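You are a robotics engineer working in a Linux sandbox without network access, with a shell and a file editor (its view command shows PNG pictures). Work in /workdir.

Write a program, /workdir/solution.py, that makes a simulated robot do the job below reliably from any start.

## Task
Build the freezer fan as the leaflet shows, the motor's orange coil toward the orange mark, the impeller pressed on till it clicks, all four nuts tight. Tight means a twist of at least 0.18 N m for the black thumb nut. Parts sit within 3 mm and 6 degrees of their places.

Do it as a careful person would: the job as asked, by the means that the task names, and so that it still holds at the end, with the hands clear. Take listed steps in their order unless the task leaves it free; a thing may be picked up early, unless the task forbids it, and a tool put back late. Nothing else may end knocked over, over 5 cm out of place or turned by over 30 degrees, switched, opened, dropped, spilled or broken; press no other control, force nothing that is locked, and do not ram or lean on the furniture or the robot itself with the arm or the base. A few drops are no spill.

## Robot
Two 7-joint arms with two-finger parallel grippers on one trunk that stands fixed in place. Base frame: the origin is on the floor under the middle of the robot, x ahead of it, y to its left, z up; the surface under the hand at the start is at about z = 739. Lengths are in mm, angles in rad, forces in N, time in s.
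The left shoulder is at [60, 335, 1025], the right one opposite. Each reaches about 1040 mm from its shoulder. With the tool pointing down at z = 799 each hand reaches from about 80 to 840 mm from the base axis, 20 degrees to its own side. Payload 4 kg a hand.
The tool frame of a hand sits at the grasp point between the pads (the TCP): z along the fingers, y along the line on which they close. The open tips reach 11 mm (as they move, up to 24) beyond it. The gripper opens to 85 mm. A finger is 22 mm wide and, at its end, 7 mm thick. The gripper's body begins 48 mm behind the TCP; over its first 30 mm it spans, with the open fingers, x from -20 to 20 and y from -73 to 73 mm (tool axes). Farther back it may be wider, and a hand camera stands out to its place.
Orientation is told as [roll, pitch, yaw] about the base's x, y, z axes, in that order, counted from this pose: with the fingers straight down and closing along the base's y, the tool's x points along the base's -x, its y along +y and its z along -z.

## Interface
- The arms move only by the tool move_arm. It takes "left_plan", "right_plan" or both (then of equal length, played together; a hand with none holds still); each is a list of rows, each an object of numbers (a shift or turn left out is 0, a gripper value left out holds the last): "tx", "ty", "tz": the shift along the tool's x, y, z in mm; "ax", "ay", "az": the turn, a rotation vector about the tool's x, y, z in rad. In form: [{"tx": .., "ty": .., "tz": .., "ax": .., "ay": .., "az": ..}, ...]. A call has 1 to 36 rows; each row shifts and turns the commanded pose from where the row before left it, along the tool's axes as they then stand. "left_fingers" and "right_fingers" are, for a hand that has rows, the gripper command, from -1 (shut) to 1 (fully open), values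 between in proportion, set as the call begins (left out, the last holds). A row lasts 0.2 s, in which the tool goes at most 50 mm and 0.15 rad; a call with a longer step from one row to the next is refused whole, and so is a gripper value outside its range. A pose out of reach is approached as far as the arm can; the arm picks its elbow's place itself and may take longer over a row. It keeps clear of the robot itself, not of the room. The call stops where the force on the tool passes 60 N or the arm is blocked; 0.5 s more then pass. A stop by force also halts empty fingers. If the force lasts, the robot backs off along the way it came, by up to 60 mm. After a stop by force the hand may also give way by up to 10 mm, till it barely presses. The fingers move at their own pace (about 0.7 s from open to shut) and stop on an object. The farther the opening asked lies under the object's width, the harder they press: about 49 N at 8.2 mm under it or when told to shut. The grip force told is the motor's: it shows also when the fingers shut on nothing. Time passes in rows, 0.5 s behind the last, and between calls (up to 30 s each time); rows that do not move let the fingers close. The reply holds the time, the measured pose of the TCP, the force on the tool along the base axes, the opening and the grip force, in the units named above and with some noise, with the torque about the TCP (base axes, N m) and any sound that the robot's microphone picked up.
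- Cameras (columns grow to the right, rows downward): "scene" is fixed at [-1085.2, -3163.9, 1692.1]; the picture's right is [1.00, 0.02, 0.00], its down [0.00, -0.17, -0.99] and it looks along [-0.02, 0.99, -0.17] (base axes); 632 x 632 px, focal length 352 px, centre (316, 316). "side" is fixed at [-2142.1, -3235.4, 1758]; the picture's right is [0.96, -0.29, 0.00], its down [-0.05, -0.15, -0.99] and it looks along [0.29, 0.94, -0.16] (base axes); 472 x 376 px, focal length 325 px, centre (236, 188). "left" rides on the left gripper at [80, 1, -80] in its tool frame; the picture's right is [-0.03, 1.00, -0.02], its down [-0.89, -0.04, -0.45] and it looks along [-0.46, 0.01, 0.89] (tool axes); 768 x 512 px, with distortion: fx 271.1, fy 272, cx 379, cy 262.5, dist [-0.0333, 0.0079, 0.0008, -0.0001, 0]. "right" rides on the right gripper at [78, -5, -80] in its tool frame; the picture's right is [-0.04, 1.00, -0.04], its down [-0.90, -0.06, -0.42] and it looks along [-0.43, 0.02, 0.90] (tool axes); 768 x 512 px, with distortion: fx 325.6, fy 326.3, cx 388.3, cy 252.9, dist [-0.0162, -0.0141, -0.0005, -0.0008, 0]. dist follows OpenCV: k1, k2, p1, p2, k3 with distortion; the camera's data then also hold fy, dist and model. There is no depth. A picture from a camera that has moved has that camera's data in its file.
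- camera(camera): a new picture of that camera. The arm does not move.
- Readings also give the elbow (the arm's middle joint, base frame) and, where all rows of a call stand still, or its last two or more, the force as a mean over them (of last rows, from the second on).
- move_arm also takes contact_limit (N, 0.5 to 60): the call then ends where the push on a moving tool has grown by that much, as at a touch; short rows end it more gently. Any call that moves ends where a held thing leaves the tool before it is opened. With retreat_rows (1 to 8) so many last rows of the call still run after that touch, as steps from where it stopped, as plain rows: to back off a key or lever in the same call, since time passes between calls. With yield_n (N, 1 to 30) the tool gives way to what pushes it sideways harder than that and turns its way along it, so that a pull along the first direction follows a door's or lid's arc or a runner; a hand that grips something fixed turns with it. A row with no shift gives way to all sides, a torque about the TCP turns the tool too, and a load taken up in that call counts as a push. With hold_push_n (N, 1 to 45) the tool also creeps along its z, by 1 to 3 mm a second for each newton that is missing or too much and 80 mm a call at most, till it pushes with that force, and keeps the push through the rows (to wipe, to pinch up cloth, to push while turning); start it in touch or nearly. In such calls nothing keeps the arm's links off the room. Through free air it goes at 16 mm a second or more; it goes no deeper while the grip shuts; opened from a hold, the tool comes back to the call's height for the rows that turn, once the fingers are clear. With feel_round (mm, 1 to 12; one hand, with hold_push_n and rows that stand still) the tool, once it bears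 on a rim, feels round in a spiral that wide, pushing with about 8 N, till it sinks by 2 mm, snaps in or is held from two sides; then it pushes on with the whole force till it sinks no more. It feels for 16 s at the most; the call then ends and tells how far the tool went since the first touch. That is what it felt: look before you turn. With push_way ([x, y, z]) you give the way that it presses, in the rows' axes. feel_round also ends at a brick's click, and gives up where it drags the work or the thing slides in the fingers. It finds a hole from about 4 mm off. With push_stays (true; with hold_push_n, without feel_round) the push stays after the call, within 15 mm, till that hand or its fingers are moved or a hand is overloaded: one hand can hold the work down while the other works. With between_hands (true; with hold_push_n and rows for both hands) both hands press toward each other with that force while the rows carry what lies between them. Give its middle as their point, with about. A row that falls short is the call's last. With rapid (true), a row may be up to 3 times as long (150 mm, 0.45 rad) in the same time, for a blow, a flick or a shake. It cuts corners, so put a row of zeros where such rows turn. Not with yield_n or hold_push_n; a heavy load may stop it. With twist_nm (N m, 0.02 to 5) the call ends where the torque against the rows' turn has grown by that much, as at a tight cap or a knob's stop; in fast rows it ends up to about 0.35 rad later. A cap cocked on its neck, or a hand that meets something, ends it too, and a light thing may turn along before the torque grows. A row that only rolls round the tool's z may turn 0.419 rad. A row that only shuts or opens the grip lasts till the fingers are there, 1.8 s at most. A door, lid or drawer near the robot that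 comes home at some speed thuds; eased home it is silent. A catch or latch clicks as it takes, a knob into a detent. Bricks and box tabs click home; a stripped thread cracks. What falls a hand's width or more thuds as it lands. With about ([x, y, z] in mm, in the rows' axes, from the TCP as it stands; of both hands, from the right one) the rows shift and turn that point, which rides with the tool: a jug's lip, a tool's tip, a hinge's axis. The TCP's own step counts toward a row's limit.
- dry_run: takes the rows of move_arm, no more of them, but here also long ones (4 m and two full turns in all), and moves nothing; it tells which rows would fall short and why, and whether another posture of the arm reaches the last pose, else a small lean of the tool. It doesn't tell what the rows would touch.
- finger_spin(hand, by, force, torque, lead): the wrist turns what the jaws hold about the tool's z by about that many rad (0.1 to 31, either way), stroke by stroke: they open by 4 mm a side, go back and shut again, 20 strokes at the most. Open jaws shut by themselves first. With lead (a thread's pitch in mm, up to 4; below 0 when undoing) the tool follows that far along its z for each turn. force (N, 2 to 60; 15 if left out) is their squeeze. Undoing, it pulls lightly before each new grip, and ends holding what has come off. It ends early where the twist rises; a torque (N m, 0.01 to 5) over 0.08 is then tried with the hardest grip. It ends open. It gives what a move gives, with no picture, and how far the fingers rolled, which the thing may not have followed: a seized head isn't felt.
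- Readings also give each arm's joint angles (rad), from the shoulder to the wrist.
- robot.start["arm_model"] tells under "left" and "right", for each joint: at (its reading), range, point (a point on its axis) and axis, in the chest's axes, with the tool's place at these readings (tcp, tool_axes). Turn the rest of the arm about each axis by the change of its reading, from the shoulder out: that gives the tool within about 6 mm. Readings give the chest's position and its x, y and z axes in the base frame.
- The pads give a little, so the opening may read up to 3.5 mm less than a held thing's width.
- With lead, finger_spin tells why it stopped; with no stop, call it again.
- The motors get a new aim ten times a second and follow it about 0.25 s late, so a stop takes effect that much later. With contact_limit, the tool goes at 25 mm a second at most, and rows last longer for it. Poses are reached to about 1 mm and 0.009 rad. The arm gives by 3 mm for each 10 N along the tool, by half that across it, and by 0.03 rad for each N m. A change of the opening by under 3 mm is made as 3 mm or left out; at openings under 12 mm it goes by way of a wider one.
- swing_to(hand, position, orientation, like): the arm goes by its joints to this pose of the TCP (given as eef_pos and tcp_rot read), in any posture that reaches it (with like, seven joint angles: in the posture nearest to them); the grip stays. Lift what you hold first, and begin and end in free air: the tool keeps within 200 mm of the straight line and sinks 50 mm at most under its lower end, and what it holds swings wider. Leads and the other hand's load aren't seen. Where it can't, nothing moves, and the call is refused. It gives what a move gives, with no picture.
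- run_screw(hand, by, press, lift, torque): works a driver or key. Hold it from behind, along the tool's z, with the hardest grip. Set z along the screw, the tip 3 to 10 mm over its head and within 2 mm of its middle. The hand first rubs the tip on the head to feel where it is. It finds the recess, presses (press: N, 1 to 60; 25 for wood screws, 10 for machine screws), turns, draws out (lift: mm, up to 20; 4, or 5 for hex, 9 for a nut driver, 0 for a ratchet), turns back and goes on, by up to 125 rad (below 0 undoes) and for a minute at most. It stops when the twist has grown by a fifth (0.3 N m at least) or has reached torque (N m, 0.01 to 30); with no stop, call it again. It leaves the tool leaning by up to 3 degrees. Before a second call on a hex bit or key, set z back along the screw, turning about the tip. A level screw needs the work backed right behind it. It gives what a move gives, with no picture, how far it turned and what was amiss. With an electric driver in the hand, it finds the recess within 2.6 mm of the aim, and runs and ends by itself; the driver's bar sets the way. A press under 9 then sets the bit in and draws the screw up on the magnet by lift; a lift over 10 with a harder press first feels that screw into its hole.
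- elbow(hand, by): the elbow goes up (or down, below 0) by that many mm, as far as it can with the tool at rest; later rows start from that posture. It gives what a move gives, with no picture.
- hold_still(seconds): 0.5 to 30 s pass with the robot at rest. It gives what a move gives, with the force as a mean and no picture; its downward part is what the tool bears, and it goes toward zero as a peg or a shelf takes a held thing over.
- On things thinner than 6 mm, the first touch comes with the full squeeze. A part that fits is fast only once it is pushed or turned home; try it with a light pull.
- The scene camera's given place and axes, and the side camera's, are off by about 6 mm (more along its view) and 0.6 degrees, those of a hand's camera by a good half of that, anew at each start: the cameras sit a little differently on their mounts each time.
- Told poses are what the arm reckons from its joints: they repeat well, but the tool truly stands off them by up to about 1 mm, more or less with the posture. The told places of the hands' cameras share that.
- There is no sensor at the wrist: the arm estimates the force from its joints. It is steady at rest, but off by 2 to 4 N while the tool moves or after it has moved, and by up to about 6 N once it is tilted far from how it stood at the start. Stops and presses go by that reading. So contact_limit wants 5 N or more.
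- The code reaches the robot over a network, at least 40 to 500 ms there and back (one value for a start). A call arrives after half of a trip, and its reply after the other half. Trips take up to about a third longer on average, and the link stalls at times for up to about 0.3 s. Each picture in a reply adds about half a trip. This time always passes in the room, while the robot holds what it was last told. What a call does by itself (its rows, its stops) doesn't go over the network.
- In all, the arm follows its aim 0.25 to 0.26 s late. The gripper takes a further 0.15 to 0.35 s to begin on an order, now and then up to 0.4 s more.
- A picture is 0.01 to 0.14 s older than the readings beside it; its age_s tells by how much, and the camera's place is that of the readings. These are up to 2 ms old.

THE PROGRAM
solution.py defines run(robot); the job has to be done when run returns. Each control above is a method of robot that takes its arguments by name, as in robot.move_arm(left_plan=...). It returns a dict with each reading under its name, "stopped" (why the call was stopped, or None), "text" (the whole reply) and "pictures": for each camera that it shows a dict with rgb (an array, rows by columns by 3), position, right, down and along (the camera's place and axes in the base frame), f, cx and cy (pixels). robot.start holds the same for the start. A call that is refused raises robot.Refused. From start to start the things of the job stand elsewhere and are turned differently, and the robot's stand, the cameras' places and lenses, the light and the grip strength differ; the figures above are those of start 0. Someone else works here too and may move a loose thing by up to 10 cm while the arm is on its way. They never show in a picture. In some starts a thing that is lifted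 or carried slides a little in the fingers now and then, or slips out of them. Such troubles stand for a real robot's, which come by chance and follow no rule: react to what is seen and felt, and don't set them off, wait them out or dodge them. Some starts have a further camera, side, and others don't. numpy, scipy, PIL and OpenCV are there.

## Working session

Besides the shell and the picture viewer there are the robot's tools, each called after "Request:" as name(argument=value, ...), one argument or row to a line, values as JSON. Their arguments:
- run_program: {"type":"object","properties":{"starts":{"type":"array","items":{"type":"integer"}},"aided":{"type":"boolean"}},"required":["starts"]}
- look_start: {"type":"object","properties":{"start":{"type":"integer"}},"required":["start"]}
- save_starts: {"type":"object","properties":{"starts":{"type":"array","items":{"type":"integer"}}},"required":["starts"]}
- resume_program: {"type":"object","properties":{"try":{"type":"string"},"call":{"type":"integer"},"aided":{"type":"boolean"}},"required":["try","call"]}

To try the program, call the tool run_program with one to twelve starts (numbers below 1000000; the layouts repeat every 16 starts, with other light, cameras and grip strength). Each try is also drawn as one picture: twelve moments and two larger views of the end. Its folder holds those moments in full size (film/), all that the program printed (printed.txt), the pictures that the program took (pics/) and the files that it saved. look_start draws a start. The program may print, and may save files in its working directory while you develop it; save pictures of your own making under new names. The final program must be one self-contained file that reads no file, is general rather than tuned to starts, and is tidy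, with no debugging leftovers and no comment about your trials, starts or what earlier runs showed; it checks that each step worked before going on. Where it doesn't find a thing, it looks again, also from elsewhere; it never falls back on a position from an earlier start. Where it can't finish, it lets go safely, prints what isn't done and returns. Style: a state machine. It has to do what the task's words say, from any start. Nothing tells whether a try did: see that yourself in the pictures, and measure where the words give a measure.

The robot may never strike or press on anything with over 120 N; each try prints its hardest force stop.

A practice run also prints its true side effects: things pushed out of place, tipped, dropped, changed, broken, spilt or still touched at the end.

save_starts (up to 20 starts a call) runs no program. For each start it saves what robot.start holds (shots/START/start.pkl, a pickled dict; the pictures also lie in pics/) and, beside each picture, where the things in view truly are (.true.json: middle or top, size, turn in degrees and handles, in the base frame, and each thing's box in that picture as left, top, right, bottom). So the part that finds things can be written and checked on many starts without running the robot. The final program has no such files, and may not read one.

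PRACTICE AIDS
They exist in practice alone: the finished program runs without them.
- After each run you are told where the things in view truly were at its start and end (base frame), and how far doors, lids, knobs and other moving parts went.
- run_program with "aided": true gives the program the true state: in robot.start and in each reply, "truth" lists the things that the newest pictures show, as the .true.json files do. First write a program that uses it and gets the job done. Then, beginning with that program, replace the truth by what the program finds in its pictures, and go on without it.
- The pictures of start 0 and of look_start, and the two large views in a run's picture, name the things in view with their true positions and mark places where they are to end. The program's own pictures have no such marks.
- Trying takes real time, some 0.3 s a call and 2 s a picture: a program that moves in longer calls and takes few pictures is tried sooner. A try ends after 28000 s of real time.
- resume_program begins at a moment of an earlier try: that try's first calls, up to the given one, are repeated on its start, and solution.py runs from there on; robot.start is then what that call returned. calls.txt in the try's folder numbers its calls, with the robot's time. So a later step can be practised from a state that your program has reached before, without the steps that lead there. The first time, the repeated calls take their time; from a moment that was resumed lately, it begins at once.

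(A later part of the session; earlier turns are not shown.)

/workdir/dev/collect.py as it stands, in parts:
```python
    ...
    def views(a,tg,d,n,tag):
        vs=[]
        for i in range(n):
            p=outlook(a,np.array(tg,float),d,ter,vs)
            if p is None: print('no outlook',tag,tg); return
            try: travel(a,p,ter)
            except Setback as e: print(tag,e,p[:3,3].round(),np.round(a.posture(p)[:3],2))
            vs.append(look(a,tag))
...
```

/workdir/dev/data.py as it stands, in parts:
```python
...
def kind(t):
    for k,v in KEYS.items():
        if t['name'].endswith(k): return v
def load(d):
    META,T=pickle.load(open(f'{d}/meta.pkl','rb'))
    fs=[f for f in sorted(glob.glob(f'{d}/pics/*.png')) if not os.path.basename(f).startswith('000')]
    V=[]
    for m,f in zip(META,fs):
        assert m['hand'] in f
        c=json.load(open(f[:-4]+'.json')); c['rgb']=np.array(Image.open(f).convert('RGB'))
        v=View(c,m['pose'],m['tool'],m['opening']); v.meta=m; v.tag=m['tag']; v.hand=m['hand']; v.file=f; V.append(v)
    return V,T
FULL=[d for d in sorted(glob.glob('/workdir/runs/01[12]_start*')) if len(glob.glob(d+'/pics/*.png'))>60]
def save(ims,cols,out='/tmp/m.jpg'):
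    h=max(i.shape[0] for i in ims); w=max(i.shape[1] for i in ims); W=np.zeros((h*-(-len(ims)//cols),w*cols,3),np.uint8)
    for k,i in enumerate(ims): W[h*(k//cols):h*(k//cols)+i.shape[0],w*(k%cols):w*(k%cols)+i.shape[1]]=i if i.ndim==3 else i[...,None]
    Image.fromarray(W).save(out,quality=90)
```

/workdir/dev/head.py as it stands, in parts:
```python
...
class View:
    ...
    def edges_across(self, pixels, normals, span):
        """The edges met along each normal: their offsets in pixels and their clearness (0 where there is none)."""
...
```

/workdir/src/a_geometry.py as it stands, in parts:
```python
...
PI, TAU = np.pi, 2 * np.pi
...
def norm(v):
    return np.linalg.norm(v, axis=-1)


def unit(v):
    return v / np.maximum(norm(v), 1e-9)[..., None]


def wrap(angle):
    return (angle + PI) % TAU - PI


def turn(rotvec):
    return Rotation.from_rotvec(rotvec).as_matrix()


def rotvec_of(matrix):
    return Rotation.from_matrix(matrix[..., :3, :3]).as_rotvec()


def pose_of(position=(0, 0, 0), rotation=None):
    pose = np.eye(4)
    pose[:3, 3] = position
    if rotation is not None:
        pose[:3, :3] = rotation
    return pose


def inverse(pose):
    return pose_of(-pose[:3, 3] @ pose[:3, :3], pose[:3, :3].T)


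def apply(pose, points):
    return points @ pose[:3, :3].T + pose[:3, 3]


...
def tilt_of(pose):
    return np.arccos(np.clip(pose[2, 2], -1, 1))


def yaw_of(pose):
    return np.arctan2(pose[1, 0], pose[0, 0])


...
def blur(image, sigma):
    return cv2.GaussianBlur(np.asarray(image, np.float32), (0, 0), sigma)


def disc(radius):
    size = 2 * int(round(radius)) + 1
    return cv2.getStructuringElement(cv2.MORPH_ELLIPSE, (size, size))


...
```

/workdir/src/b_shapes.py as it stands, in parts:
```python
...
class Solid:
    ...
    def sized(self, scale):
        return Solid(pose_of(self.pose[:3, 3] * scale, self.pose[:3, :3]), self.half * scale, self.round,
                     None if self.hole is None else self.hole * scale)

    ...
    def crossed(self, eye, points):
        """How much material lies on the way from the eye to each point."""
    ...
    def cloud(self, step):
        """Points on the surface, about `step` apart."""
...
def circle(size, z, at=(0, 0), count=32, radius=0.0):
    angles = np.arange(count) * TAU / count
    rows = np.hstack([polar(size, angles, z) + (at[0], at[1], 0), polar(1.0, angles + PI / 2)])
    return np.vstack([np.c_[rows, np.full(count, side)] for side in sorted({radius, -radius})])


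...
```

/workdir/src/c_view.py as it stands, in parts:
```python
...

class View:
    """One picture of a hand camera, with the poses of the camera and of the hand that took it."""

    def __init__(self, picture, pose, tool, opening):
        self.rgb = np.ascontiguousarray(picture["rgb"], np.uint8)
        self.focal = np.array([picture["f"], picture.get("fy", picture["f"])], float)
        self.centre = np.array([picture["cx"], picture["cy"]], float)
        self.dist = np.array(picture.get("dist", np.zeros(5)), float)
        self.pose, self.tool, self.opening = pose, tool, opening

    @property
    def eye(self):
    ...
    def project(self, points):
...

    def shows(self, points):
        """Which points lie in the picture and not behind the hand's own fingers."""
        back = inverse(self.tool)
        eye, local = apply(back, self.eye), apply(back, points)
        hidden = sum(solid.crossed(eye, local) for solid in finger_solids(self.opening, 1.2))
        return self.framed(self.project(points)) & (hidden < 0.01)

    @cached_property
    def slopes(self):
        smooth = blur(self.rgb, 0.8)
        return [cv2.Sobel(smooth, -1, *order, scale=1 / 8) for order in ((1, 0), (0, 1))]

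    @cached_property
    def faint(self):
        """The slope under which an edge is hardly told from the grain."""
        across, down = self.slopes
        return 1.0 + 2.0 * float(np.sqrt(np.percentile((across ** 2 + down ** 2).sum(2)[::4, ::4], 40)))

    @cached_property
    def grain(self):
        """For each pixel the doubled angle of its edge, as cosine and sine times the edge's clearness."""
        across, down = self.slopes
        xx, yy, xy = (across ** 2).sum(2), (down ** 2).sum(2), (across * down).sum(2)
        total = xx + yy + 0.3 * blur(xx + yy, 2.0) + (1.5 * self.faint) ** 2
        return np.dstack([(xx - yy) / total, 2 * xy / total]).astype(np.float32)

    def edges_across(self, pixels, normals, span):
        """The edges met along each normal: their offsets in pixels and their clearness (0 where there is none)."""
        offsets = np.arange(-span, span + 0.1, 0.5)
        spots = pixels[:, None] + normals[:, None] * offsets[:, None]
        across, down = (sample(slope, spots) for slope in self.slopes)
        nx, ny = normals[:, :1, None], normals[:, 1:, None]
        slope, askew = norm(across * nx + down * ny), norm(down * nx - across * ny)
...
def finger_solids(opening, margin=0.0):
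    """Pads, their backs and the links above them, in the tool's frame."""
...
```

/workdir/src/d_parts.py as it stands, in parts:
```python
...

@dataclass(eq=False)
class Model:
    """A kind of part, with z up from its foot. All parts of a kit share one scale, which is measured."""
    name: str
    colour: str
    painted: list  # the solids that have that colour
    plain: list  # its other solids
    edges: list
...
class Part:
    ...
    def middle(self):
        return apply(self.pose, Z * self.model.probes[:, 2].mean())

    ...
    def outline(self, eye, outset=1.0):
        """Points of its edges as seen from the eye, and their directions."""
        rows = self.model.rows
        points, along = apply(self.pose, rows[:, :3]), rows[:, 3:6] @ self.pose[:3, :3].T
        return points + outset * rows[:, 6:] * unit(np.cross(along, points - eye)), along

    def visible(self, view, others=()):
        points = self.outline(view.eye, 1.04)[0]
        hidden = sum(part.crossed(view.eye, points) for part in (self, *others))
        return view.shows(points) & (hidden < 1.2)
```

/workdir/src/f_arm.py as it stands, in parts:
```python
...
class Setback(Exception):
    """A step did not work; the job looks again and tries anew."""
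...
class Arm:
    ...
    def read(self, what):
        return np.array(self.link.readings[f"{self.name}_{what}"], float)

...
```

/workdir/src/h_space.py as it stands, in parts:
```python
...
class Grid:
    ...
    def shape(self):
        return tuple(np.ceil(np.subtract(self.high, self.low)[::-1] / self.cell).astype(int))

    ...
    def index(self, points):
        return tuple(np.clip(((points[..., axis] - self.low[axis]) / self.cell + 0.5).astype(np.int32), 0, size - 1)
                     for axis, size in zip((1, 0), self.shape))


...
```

View /tmp/m.jpg

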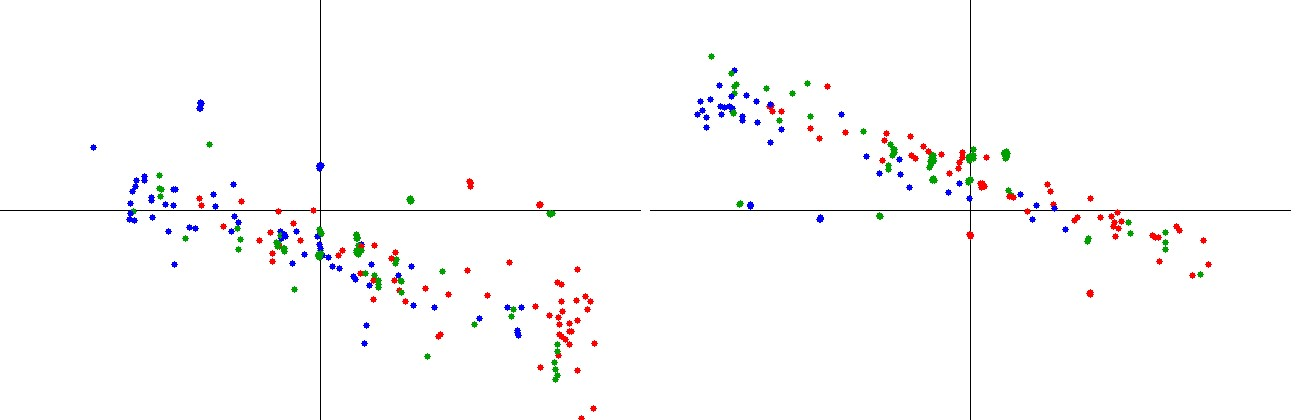

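```bash
cd /workdir && python3 - <<'EOF'
s=open('src/c_view.py').read()
s=s.replace('''    def __init__(self, picture, pose, tool, opening):''','''    def __init__(self, picture, mount, told, tool, opening):''')
s=s.replace('''        self.pose, self.tool, self.opening = pose, tool, opening

''','''        self.mount, self.told, self.tool, self.opening = mount, told, tool, opening

    @property
    def pose(self):
        return self.told @ self.mount.error

''')
s=s.replace('''class View:''','''@dataclass(eq=False)
class Mount:
    """How a hand camera truly stands against its told pose; all its pictures share this."""
    error: np.ndarray = field(default_factory=pose_of)


class View:''')
a=s.index('    def shows(self'); b=s.index('    @cached_property\n    def slopes')
s=s[:a]+'''    @cached_property
    def unhidden(self):
        """A mask of the pixels that the hand itself does not cover."""
        height, width = self.rgb.shape[:2]
        pixels = np.dstack(np.meshgrid(np.arange(1.5, width, 4), np.arange(1.5, height, 4)))
        camera = inverse(self.tool) @ self.pose
        ends = apply(camera, 300 * self.rays(pixels))
        hidden = sum(solid.crossed(camera[:3, 3], ends) for solid in finger_solids(self.opening, 1.2))
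        return cv2.resize(np.uint8(hidden < 0.01).reshape(pixels.shape[:2]), (width, height))

    def shows(self, points):
        """Which points lie in the picture and not behind the hand."""
        pixels = self.project(points)
        framed = self.framed(pixels)
        columns, rows = np.moveaxis(np.where(framed[..., None], pixels + 0.5, 0).astype(int), -1, 0)
        return framed & (self.unhidden[rows, columns] > 0)

'''+s[b:]
open('src/c_view.py','w').write(s)
s=open('dev/data.py').read()
s=s.replace("    V=[]\n","    V=[]; MT={'left':Mount(),'right':Mount()}\n").replace("View(c,m['pose'],","View(c,MT[m['hand']],m['pose'],")
open('dev/data.py','w').write(s)
EOF
cat > src/e1_stereo.py <<'EOF'
# ------------------------------------------------------------------------- calibration by features


def features(view):
    """SIFT features of a picture: their rays and descriptors."""
    grey = blur(cv2.cvtColor(view.rgb, cv2.COLOR_RGB2GRAY), 0.5)
    even = np.uint8(np.clip(128 * (grey + 10) / (blur(grey, 25) + 10), 0, 255))
    spots, codes = cv2.SIFT_create(1500, contrastThreshold=0.01).detectAndCompute(even, cv2.erode(view.unhidden, disc(8)))
    rays = view.rays([spot.pt for spot in spots])
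    central = norm(rays[:, :2]) < 1.3
    return unit(rays[central]), np.sqrt(codes / codes.sum(1, keepdims=True))[central]


def meeting(poses_a, rays_a, poses_b, rays_b):
    """Where pairs of rays come closest, and by what angle they miss each other."""
    a, b = (np.einsum("...ij,...j->...i", pose[..., :3, :3], ray) for pose, ray in ((poses_a, rays_a), (poses_b, rays_b)))
    base, across = poses_b[..., :3, 3] - poses_a[..., :3, 3], np.cross(a, b)
    reach = (np.cross(base, b) * across).sum(1) / ((across ** 2).sum(1) + 1e-12)
    miss = (base * across).sum(1) / np.hypot(norm(np.cross(base, a)), norm(np.cross(base, b)))
    return poses_a[..., :3, 3] + a * reach[:, None], np.where((reach > 40) & (norm(across) > 0.1), miss, 1.0)


def calibrate(views):
    """Finds the mount's error from features that one camera's views share, and gives these features' places."""
    found, pairs = [features(view) for view in views], []
    for (a, (rays_a, codes_a)), (b, (rays_b, codes_b)) in itertools.combinations(zip(views, found), 2):
        unlike = 1 - codes_a @ codes_b.T
        nearest, second = np.partition(unlike, 1, axis=1)[:, :2].T
        partners = rays_b[unlike.argmin(1)]
        points, miss = meeting(a.pose, rays_a, b.pose, partners)
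        good = np.flatnonzero((nearest < 0.55 * second) & (np.abs(miss) < 0.03) & (points[:, 2] > 680))
        pairs += [(a.told, rays_a[k], b.told, partners[k], min(1, 40 / len(good))) for k in good]
    if len(pairs) < 30:
        raise Setback("too few features to calibrate a camera")
    told_a, rays_a, told_b, rays_b, weights = map(np.array, zip(*pairs))

    def met(numbers):
        error = pose_of(4 * numbers[:3], turn(0.008 * numbers[3:]))
        return error, *meeting(told_a @ error, rays_a, told_b @ error, rays_b)

    def misfit(numbers, usual):
        miss = met(numbers)[2]
        return np.r_[np.sign(miss) * np.sqrt(0.3 * weights * np.log1p((miss / usual) ** 2)), numbers]

    best = np.zeros(6)
    for usual in (0.008, 0.002):
        best = least_squares(misfit, best, args=(usual,)).x
    views[0].mount.error, points, miss = met(best)
    return points[np.abs(miss) < 0.003]


EOF
cat > /tmp/t.py <<'EOF'
exec(open('/workdir/dev/data.py').read())
out={}
for d in FULL:
    V,T=load(d); z=[t for t in T if kind(t)=='base plate'][0]['foot_top_z'][0]
    for h in('left','right'):
        for tags in(('high',),('high','low'),('high','low','plate')):
            vs=[v for v in V if v.hand==h and v.tag in tags]; t=time.time(); P=calibrate(vs); E=vs[0].mount.error
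            print(d[-7:],h[0],len(vs),E[:3,3],rotvec_of(E)*1e3,len(P),'z',z,np.percentile(P[(abs(P[:,2]-z)<5),2],[25,50,75]),(abs(P[:,2]-z)<5).sum(),'%.1fs'%(time.time()-t))
        out[d,h]=E
pickle.dump(out,open('/tmp/mounts.pkl','wb'))
EOF
python3 /tmp/t.py
```

```text
start12 l 6 [0.42 1.02 0.53] [-5.26 -4.62  6.72] 406 z 731.0 [732.26 734.33 735.2 ] 14 0.9s
start12 l 15 [ 0.09 -1.61  4.23] [-6.89 -4.06  7.39] 975 z 731.0 [732.37 733.33 734.33] 220 2.0s
start12 l 21 [-0.37 -1.94  6.58] [-4.8  -3.1   8.22] 3125 z 731.0 [730.04 730.85 732.23] 619 2.7s
start12 r 6 [-1.32 -1.89 -0.75] [-0.67  0.19  4.72] 317 z 731.0 [732.21 732.97 733.91] 37 0.8s
start12 r 15 [-1.69 -2.81  1.15] [-0.63  1.37  4.45] 1027 z 731.0 [729.89 730.83 732.04] 336 1.7s
start12 r 21 [-2.35 -2.9   1.18] [-1.14  2.85  4.33] 3216 z 731.0 [730.2  731.12 732.51] 505 2.5s
start13 l 6 [2.59 2.88 1.73] [ 3.86 -0.05  3.04] 281 z 743.0 [744.68 746.44 747.01] 19 0.7s
start13 l 15 [2.88 1.58 5.28] [ 4.39 -0.67  2.65] 976 z 743.0 [742.6  743.82 745.41] 148 1.7s
start13 l 21 [3.17 1.38 5.51] [ 4.28 -1.27  2.26] 2749 z 743.0 [742.79 743.81 745.37] 276 2.2s
start13 r 6 [-2.74 -2.64 -1.31] [-2.73  0.44  3.67] 234 z 743.0 [743.95 744.85 745.68] 24 0.7s
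start13 r 15 [-3.48 -3.32 -0.74] [-3.34  2.05  3.71] 907 z 743.0 [742.7  743.65 744.89] 284 1.5s
start13 r 21 [-3.99 -3.22 -0.59] [-3.25  3.34  3.88] 1973 z 743.0 [742.7  743.62 744.72] 419 2.1s
start15 l 6 [-2.73  1.01  0.6 ] [-1.9  -9.39 -1.44] 195 z 741.0 [740.57 742.83 744.14] 38 0.7s
start15 l 15 [-3.73  2.02 -2.01] [-2.28 -7.98  0.07] 701 z 741.0 [738.79 740.07 742.77] 175 1.6s
start15 l 21 [-3.97  2.11 -2.58] [-2.2  -7.77 -0.07] 2315 z 741.0 [739.28 740.61 743.13] 298 2.0s
start15 r 6 [ 1.74 -0.02 -0.03] [-1.7  -0.98 -6.44] 279 z 741.0 [740.62 742.85 744.89] 12 0.7s
start15 r 15 [ 1.95 -1.2   4.37] [ 0.24 -0.82 -6.23] 861 z 741.0 [740.12 741.59 743.25] 157 1.6s
start15 r 21 [ 2.06 -1.73  5.03] [-0.37 -0.6  -6.63] 2603 z 741.0 [739.62 741.02 743.05] 308 2.2s
_start2 l 6 [ 0.57 -2.09 -1.16] [1.53 0.77 3.89] 184 z 733.0 [730.4  731.83 734.69] 53 0.7s
_start2 l 15 [ 0.8  -1.54 -3.4 ] [0.18 0.66 3.09] 998 z 733.0 [732.49 733.29 734.87] 287 1.7s
_start2 l 21 [-0.06 -1.55 -2.95] [1.14 2.39 3.32] 3258 z 733.0 [731.94 733.05 734.67] 682 2.3s
_start2 r 6 [-1.21  0.5   0.37] [-0.27  4.91 -3.13] 205 z 733.0 [732.9  734.35 735.89] 48 0.7s
_start2 r 15 [-2.11 -0.06  3.75] [ 1.96  5.98 -2.13] 613 z 733.0 [730.8  731.99 733.62] 155 1.6s
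_start2 r 21 [-1.38 -0.2   4.15] [ 1.79  4.93 -1.82] 2216 z 733.0 [730.78 732.76 735.93] 307 2.2s
_start5 l 6 [-0.73  0.55  0.28] [-1.84 -1.23  0.78] 234 z 731.0 [727.32 730.56 734.52] 56 0.8s
_start5 l 15 [-0.92  2.38 -3.5 ] [-2.16 -1.32  1.13] 945 z 731.0 [730.22 730.76 731.72] 287 1.8s
_start5 l 21 [-0.97  2.37 -3.23] [-1.94 -1.01  1.32] 2629 z 731.0 [730.   730.62 731.75] 565 2.5s
_start5 r 6 [ 2.47 -1.33 -0.64] [ 3.15 -2.81 -6.45] 293 z 731.0 [729.64 730.73 733.79] 36 0.8s
_start5 r 15 [ 2.28 -2.05 -0.45] [ 1.4  -2.47 -5.45] 978 z 731.0 [729.3  730.11 732.19] 266 1.9s
_start5 r 21 [ 2.01 -1.84 -1.55] [ 0.88 -2.27 -5.72] 2815 z 731.0 [730.65 731.36 732.85] 365 2.6s
```

```bash
cd /workdir && cat > src/e2_fit.py <<'EOF'
# ------------------------------------------------------------------------------- fitting by edges

LOOSE = (6, 6, 6, 0.1, 0.1, 0.15)
LEVEL = (6, 6, 6, 0.002, 0.002, 0.1)
SLID = (3, 3, 0.05, 0.0005, 0.0005, 0.03)


def edge_terms(part, view, others, span):
    """The part's visible edge points, the pixels by which each moves per mm, and the picture's edges near each."""
    seen = part.visible(view, others)
    if seen.sum() < 8:
        return None
    points, along = (rows[seen] for rows in part.outline(view.eye))
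    pixels = view.project(points)
    gains = np.stack([10 * (view.project(points + 0.1 * axis) - pixels) for axis in (X, Y, Z)], -1)
    normals = unit(np.einsum("nij,nj->ni", gains, along))[:, ::-1] * (1, -1)
    offsets, clear = view.edges_across(pixels, normals, span)
    best = np.argsort(-clear, axis=1)[:, :5]
    return (points, np.einsum("ni,nij->nj", normals, gains),
            np.take_along_axis(offsets, best, 1), np.take_along_axis(clear, best, 1))


def levers(points, gains, axes):
    """Pixels per shift along and per turn about the given axes."""
    local = gains @ axes[:3, :3]
    return np.hstack([local, np.cross(apply(inverse(axes), points), local)])


def nudge(numbers):
    return pose_of(numbers[:3], turn(numbers[3:6]))


def agree(effects, offsets, clear, leeway, gone, spreads):
    """The change of some numbers that lays edge points on edges, each point choosing softly among those near it."""
    step, stiffness = np.zeros(len(leeway)), 1 / np.square(leeway)
    for spread in spreads:
        weights = clear * np.exp(-0.5 * ((offsets - (effects @ step)[:, None]) / spread) ** 2)
        total = weights.sum(1)
        aim, trust = (weights * offsets).sum(1) / (total + 1e-9), 0.3 * total / (total + 0.15)
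        step = np.linalg.solve((effects.T * trust) @ effects + np.diag(stiffness), (effects.T * trust) @ aim - stiffness * gone)
    return step


def narrowing(widest):
    return np.geomspace(widest, 0.8, 18).reshape(3, 6)


def support(part, views, others=()):
    """The share of the part's visible edges that the pictures bear out."""
    terms = [term for view in views if (term := edge_terms(part, view, others, 5))]
    hits = [np.minimum(2.5 * clear, 1) * np.exp(-0.5 * offsets ** 2) for _, _, offsets, clear in terms]
    return float(np.concatenate(hits).max(1).mean()) if hits else 0.0


def fit(part, views, leeway, others=(), axes=None, widest=3.0):
    """The part, moved onto its edges in the pictures; leeway is the likely shift and turn along the axes."""
    axes, gone = pose_of(part.middle) if axes is None else axes, np.zeros(6)
    for spreads in narrowing(widest):
        terms = [term for view in views if (term := edge_terms(part, view, others, round(2 * spreads[0]) + 3))]
        if not terms:
            break
        points, gains, offsets, clear = map(np.concatenate, zip(*terms))
        step = agree(levers(points, gains, axes), offsets, clear, leeway, gone, spreads)
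        part, gone = Part(part.model, axes @ nudge(step) @ inverse(axes) @ part.pose), gone + step
    return part


def fit_with_mounts(parts, views, others=()):
    """The parts, fitted together with their common scale and with the errors of the cameras' mounts."""
    mounts = list(dict.fromkeys(view.mount for view in views))
    leeway = np.concatenate([LOOSE] * len(parts) + [(0.6, 0.6, 1.0, 0.002, 0.002, 0.002)] * len(mounts) + [[0.03]])
    gone = np.zeros(len(leeway))
    for spreads in narrowing(2.0):
        terms = []
        for (number, part), view in itertools.product(enumerate(parts), views):
            if term := edge_terms(part, view, [*others, *parts[:number], *parts[number + 1:]], 7):
                points, gains, offsets, clear = term
                effects = np.zeros((len(points), len(parts) + len(mounts), 6))
                effects[:, number] = levers(points, gains, part.pose)
                effects[:, len(parts) + mounts.index(view.mount)] = -levers(points, gains, view.pose)
                growth = ((points - part.pose[:3, 3]) * gains).sum(1)
                terms.append((np.c_[effects.reshape(len(points), -1), growth], offsets, clear))
        step = agree(*map(np.concatenate, zip(*terms)), leeway, gone, spreads)
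        changes, gone = [nudge(numbers) for numbers in step[:-1].reshape(-1, 6)], gone + step
        for mount, change in zip(mounts, changes[len(parts):]):
            mount.error = mount.error @ change
        parts = [Part(part.model.sized(part.model.scale * (1 + step[-1])), part.pose @ change)
                 for part, change in zip(parts, changes)]
    return parts


EOF
cat >> dev/data.py <<'EOF'
MK={m.name:m for m in (f() for f in(plate_model,cushion_model,motor_model,ring_model,impeller_model,spacer_model,shroud_model,guard_model,nut_model))}
def true_part(t,scale):
    k=kind(t); m=MK[k].sized(scale); ya=np.radians(t['yaw']+(6 if k=='impeller' else 0)); c=np.array(t['centre'],float)
    if t['tilt']>45: 
        R=turn(Z*ya)@turn(Y*PI/2); return Part(m,pose_of(c-R@(Z*m.cloud[:,2].max()/2),R))
    p=pose_of((*c[:2],c[2]-m.cloud[:,2].max()/2),turn(Z*ya))
    return Part(m,p@pose_of((0,8.5*scale*(k=='motor'),0)))
def overlay(part,v,others=(),size=300,text=''):
    P=part.outline(v.eye)[0][part.visible(v,others)]; uv=v.project(P)
    if len(uv)<8: return np.zeros((size,size,3),np.uint8)
    _,_,o,c=edge_terms(part,v,others,5); W=(np.minimum(2.5*c,1)*np.exp(-.5*o**2)).max(1)
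    c=(uv.min(0)+uv.max(0))/2;k=size*.8/np.ptp(uv,axis=0).max();M=np.array([[k,0,size/2-k*c[0]],[0,k,size/2-k*c[1]]])
    im=cv2.warpAffine((255*(v.rgb/255)**.75).astype(np.uint8),M,(size,size),flags=cv2.INTER_CUBIC)
    for p,w in zip((uv-c)*k+size/2,W): cv2.circle(im,tuple(np.round(p).astype(int)),1,(0,255,0) if w>.5 else (255,0,255),-1)
    cv2.putText(im,text,(3,12),0,.45,(255,255,0),1)
    return im
EOF
cat > /tmp/t.py <<'EOF'
exec(open('/workdir/dev/data.py').read())
MM=pickle.load(open('/tmp/mounts.pkl','rb')); ims=[]; OUT={}
for d in FULL:
    V,T=load(d)
    for v in V: v.mount.error=MM[d,v.hand]
    tp=[t for t in T if kind(t)=='base plate'][0]; pl=true_part(tp,tp['size'][0]/160)
    vs=[v for v in V if v.tag=='plate']; t0=time.time()
    p=fit(pl,vs,LOOSE); p,=fit_with_mounts([p],vs); sc=p.model.scale
    print(d[-7:],'plate',p.pose[:3,3]-pl.pose[:3,3],rotvec_of(p.pose@inverse(pl.pose))*1e3,'scale %.4f %.4f'%(sc,pl.model.scale),'sup %.2f'%support(p,vs),'%.1fs'%(time.time()-t0))
    for v in(V[0],V[6]): E=inverse(MM[d,v.hand])@v.mount.error; print('   dmount',E[:3,3],rotvec_of(E)*1e3)
    print('   single',np.std([fit(p,[v],SLID).pose[:2,3]-p.pose[:2,3] for v in vs],0))
    ims.append(overlay(p,vs[0])); parts=[(p.model.name,p.pose,'plate')]
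    for tag in dict.fromkeys(v.tag for v in V if isinstance(v.tag,tuple)):
        vs=[v for v in V if v.tag==tag]; t=min([t for t in vs[-1].meta['truth'] if t['name'].endswith(tag[0])],key=lambda t:norm(np.subtract(t['centre'],tag[1])))
        q=true_part(t,sc); p=fit(q,vs,LOOSE); parts.append((p.model.name,p.pose,tag))
        print('  ',vs[0].hand[0],'%-9s'%p.model.name,p.middle-q.middle,'tilt %.1f yaw %.1f'%(np.degrees(tilt_of(p.pose)),np.degrees(wrap(yaw_of(p.pose)-yaw_of(q.pose)))),'sup %.2f'%support(p,vs),'single',norm(np.array([fit(p,[v],SLID).middle[:2]-p.middle[:2] for v in vs])))
        if sum(x[0]==p.model.name for x in parts)==1: ims.append(overlay(p,vs[1],text=d[-4:]))
    OUT[d]=dict(mounts={v.hand:v.mount.error for v in V},scale=sc,parts=parts)
pickle.dump(OUT,open('/workdir/dev/fits.pkl','wb'))
save(ims[18:36],6)
EOF
python3 /tmp/t.py
```

```text
start12 plate [0.71 0.51 0.57] [ 0.24 -4.8  -6.99] scale 0.9770 0.9812 sup 0.75 0.8s
   dmount [-0.38  0.7  -0.03] [0.87 2.22 0.89]
   dmount [-0.19  0.45  0.05] [ 0.11  0.95 -0.04]
   single [0.18 0.35]
   l spacer    [-0.05 -0.21  0.37] tilt 0.3 yaw -5.7 sup 0.70 single [0.16 0.11 0.06]
   l cushion   [-0.34  0.53  0.13] tilt 0.5 yaw -0.1 sup 0.60 single [0.3  0.1  0.22]
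   l motor     [-0.16  0.1   0.95] tilt 0.1 yaw -0.1 sup 0.68 single [0.43 0.1  0.31]
   l spacer    [-0.87  0.61  0.09] tilt 0.2 yaw 12.2 sup 0.67 single [0.2  0.33 0.19]
   l drip ring [-0.22 -0.02  0.03] tilt 1.8 yaw 1.8 sup 0.74 single [0.17 0.25 0.47]
   l shroud    [0.38 0.94 0.73] tilt 0.2 yaw 0.3 sup 0.78 single [0.27 0.22 0.17]
   l spacer    [-0.34 -0.05  0.61] tilt 0.5 yaw 5.6 sup 0.71 single [0.12 0.2  0.39]
   l spacer    [-0.8   0.12  0.1 ] tilt 0.3 yaw 9.5 sup 0.67 single [0.18 0.39 0.18]
   r nut       [-0.01 -0.14  0.2 ] tilt 0.9 yaw 1.1 sup 0.52 single [0.31 0.37 0.6 ]
   r nut       [ 0.53 -0.26  0.21] tilt 0.3 yaw 4.4 sup 0.57 single [0.32 0.35 0.11]
   r nut       [ 0.71 -0.01  0.09] tilt 0.6 yaw 1.9 sup 0.57 single [0.56 0.16 0.21]
   r impeller  [ 1.11  0.36 -0.57] tilt 0.3 yaw -0.2 sup 0.89 single [0.3  0.2  0.38]
   r nut       [ 0.38 -0.07  0.18] tilt 0.7 yaw 6.7 sup 0.54 single [0.28 0.54 0.03]
   r guard     [-0.01 -0.92  1.08] tilt 0.1 yaw 0.1 sup 0.69 single [0.2  0.43 0.18]
start13 plate [-0.18 -0.03  0.46] [ 0.92 -3.02 -7.68] scale 0.9942 0.9938 sup 0.79 0.8s
   dmount [-0.07  0.4  -0.03] [0.7  1.13 0.05]
   dmount [0.34 0.38 0.2 ] [ 0.4  -0.26  0.35]
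   single [0.12 0.13]
   l cushion   [-0.6   0.17  0.24] tilt 0.5 yaw -0.2 sup 0.62 single [0.16 0.09 0.41]
   l spacer    [-0.14 -0.28  0.96] tilt 0.3 yaw 0.8 sup 0.78 single [0.17 0.07 0.06]
   l motor     [-0.28  0.08  1.04] tilt 0.3 yaw 0.4 sup 0.64 single [0.08 0.15 0.44]
   l spacer    [-0.3  -0.19 -0.08] tilt 0.5 yaw 2.7 sup 0.69 single [0.2  0.34 0.3 ]
   l spacer    [-0.33  0.4   0.45] tilt 0.1 yaw -13.8 sup 0.65 single [0.23 0.21 0.29]
   l shroud    [-0.17 -0.06 -0.37] tilt 0.1 yaw 0.2 sup 0.78 single [0.08 0.21 0.14]
   l spacer    [-0.61  0.13 -0.07] tilt 0.2 yaw -13.1 sup 0.68 single [0.21 0.27 0.18]
   l nut       [-0.51  0.07 -0.57] tilt 2.6 yaw -5.4 sup 0.44 single [0.28 0.2  0.38]
   r impeller  [ 0.27  0.3  -0.19] tilt 0.3 yaw -0.1 sup 0.92 single [0.1  0.12 0.12]
   r nut       [-0.26 -0.2   0.08] tilt 0.7 yaw 4.0 sup 0.57 single [0.19 0.23 0.06]
   r nut       [ 0.03 -0.36 -0.08] tilt 0.4 yaw -4.5 sup 0.58 single [0.21 0.14 0.26]
   r nut       [ 0.5  -0.46  0.21] tilt 0.8 yaw -3.8 sup 0.57 single [0.21 0.29 0.18]
   r guard     [ 0.03 -0.17  0.84] tilt 0.2 yaw -0.3 sup 0.72 single [0.15 0.28 0.14]
   r drip ring [ 0.38 -0.11  0.4 ] tilt 1.0 yaw 3.4 sup 0.86 single [0.22 0.18 0.02]
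start15 plate [ 0.32  0.54 -0.74] [ 1.31 -2.91  8.23] scale 0.9819 0.9812 sup 0.76 0.8s
   dmount [0.22 0.53 0.23] [0.85 0.12 1.05]
   dmount [-0.17  0.05 -0.07] [-0.48  0.86  0.29]
   single [0.1 0.2]
   l motor     [ 0.25 -0.23 -0.52] tilt 0.2 yaw 0.0 sup 0.60 single [0.16 0.3  0.16]
   l drip ring [-0.5  -0.21 -0.47] tilt 1.9 yaw -0.6 sup 0.78 single [0.12 0.18 0.04]
   l cushion   [-0.24  0.15 -0.17] tilt 0.1 yaw 0.3 sup 0.52 single [0.12 0.12 0.12]
   l spacer    [-0.15  0.06 -0.42] tilt 0.1 yaw -3.8 sup 0.59 single [0.3  0.07 0.13]
   l spacer    [-0.69  1.73  1.78] tilt 92.9 yaw 169.7 sup 0.11 single [0.02 2.9  4.61]
   l spacer    [ 0.3  -0.23 -1.64] tilt 0.2 yaw 8.5 sup 0.59 single [0.13 0.66 0.62]
   l spacer    [ 0.31  0.33 -0.78] tilt 0.1 yaw 6.3 sup 0.69 single [0.24 0.02 0.14]
   l shroud    [ 0.06 -0.25 -0.36] tilt 0.1 yaw -0.5 sup 0.72 single [0.1  0.15 0.18]
   r nut       [-0.19  0.17 -0.21] tilt 0.9 yaw -1.8 sup 0.52 single [0.04 0.24 0.14]
   r nut       [-0.08  0.01 -0.45] tilt 0.9 yaw -3.1 sup 0.51 single [0.47 0.11 0.32]
   r impeller  [ 0.09 -0.23  0.5 ] tilt 0.2 yaw -0.3 sup 0.93 single [0.03 0.12 0.15]
   r nut       [ 0.19 -0.33 -0.25] tilt 0.8 yaw 7.9 sup 0.54 single [0.13 0.15 0.31]
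   r guard     [-0.63 -0.57  0.87] tilt 0.2 yaw 0.2 sup 0.72 single [0.24 0.41 0.13]
   r nut       [-0.17  0.3   0.27] tilt 0.3 yaw 12.4 sup 0.49 single [0.35 0.43 0.58]
_start2 plate [ 1.34 -0.55  0.85] [-0.19 -4.17  6.49] scale 0.9533 0.9563 sup 0.71 0.8s
   dmount [-0.22  0.32  0.86] [-0.12  0.22 -0.36]
   dmount [ 0.34  1.11 -0.87] [-0.64  1.34  0.13]
   single [0.33 0.4 ]
   l spacer    [ 1.14 -0.63  0.32] tilt 0.4 yaw 1.6 sup 0.61 single [0.1  0.06 0.17]
   l cushion   [ 0.61 -0.06 -0.16] tilt 0.5 yaw -0.2 sup 0.62 single [0.18 0.38 0.26]
   l motor     [0.64 0.23 0.46] tilt 0.2 yaw 0.2 sup 0.58 single [0.26 0.35 0.56]
   l drip ring [ 0.92 -0.65 -0.46] tilt 1.8 yaw 0.1 sup 0.77 single [0.18 0.11 0.12]
   l spacer    [ 0.23 -0.64  0.21] tilt 0.4 yaw 1.0 sup 0.58 single [0.12 0.05 0.51]
   l shroud    [ 0.74 -0.35 -0.24] tilt 0.2 yaw -0.0 sup 0.71 single [0.23 0.2  0.21]
   l spacer    [0.72 0.21 0.13] tilt 0.4 yaw 10.2 sup 0.66 single [0.2  0.2  0.17]
   l spacer    [ 1.12 -0.72  0.8 ] tilt 0.6 yaw -11.6 sup 0.64 single [0.62 0.13 0.23]
   r nut       [ 0.73 -0.53  0.96] tilt 0.7 yaw -4.0 sup 0.50 single [0.82 0.32 0.06]
   r nut       [1.41 0.27 0.39] tilt 1.5 yaw -1.4 sup 0.48 single [0.19 0.44 1.05]
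   r impeller  [ 1.18  0.05 -0.05] tilt 0.4 yaw -0.4 sup 0.80 single [0.68 0.11 0.68]
   r nut       [1.04 0.64 0.81] tilt 0.6 yaw 1.6 sup 0.55 single [0.25 0.25 0.04]
   r nut       [ 0.62 -0.8   1.52] tilt 0.9 yaw -5.4 sup 0.53 single [0.6  0.23 0.18]
   r guard     [0.9  0.21 1.39] tilt 0.1 yaw -0.3 sup 0.70 single [0.32 0.22 0.03]
_start5 plate [ 0.09 -0.73 -0.51] [-1.24 -3.78 -7.4 ] scale 0.9260 0.9250 sup 0.77 0.8s
   dmount [ 0.32  0.38 -0.3 ] [-0.15  0.46  1.68]
   dmount [-0.3  -0.03  0.25] [ 0.26  0.9  -0.39]
   single [0.27 0.32]
   l motor     [0.55 0.08 0.77] tilt 0.8 yaw 0.1 sup 0.61 single [0.18 0.21 0.18]
   l cushion   [ 0.47  0.38 -0.26] tilt 0.4 yaw -0.2 sup 0.71 single [0.21 0.14 0.09]
   l drip ring [ 0.54  0.39 -0.79] tilt 1.1 yaw 6.4 sup 0.80 single [0.07 0.33 0.22]
   l spacer    [0.11 0.21 0.56] tilt 0.3 yaw 4.0 sup 0.69 single [0.14 0.24 0.32]
   l shroud    [ 0.41 -0.13  0.59] tilt 0.1 yaw -0.4 sup 0.75 single [0.27 0.32 0.11]
   l spacer    [ 0.54 -0.08  0.85] tilt 0.1 yaw 7.7 sup 0.71 single [0.27 0.13 0.37]
   l spacer    [ 0.17 -0.18  0.46] tilt 0.5 yaw 17.7 sup 0.65 single [0.4  0.41 0.26]
   l spacer    [-0.39  0.9   0.84] tilt 0.4 yaw 15.3 sup 0.69 single [0.22 0.25 0.21]
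   r nut       [ 0.08 -0.2   0.49] tilt 0.9 yaw -4.4 sup 0.54 single [0.14 0.1  0.22]
   r nut       [-0.15 -0.12  0.52] tilt 0.7 yaw -0.2 sup 0.59 single [0.12 0.17 0.14]
   r impeller  [-0.68 -0.29 -0.44] tilt 0.1 yaw -0.1 sup 0.90 single [0.06 0.25 0.23]
   r nut       [-0.47 -0.55  0.61] tilt 0.6 yaw 3.4 sup 0.58 single [0.22 0.16 0.07]
   r guard     [-0.46 -0.3   0.12] tilt 0.2 yaw -0.2 sup 0.72 single [0.14 0.25 0.11]
   r nut       [ 0.09 -0.14  0.62] tilt 1.1 yaw -5.4 sup 0.57 single [0.22 0.12 0.2 ]
```

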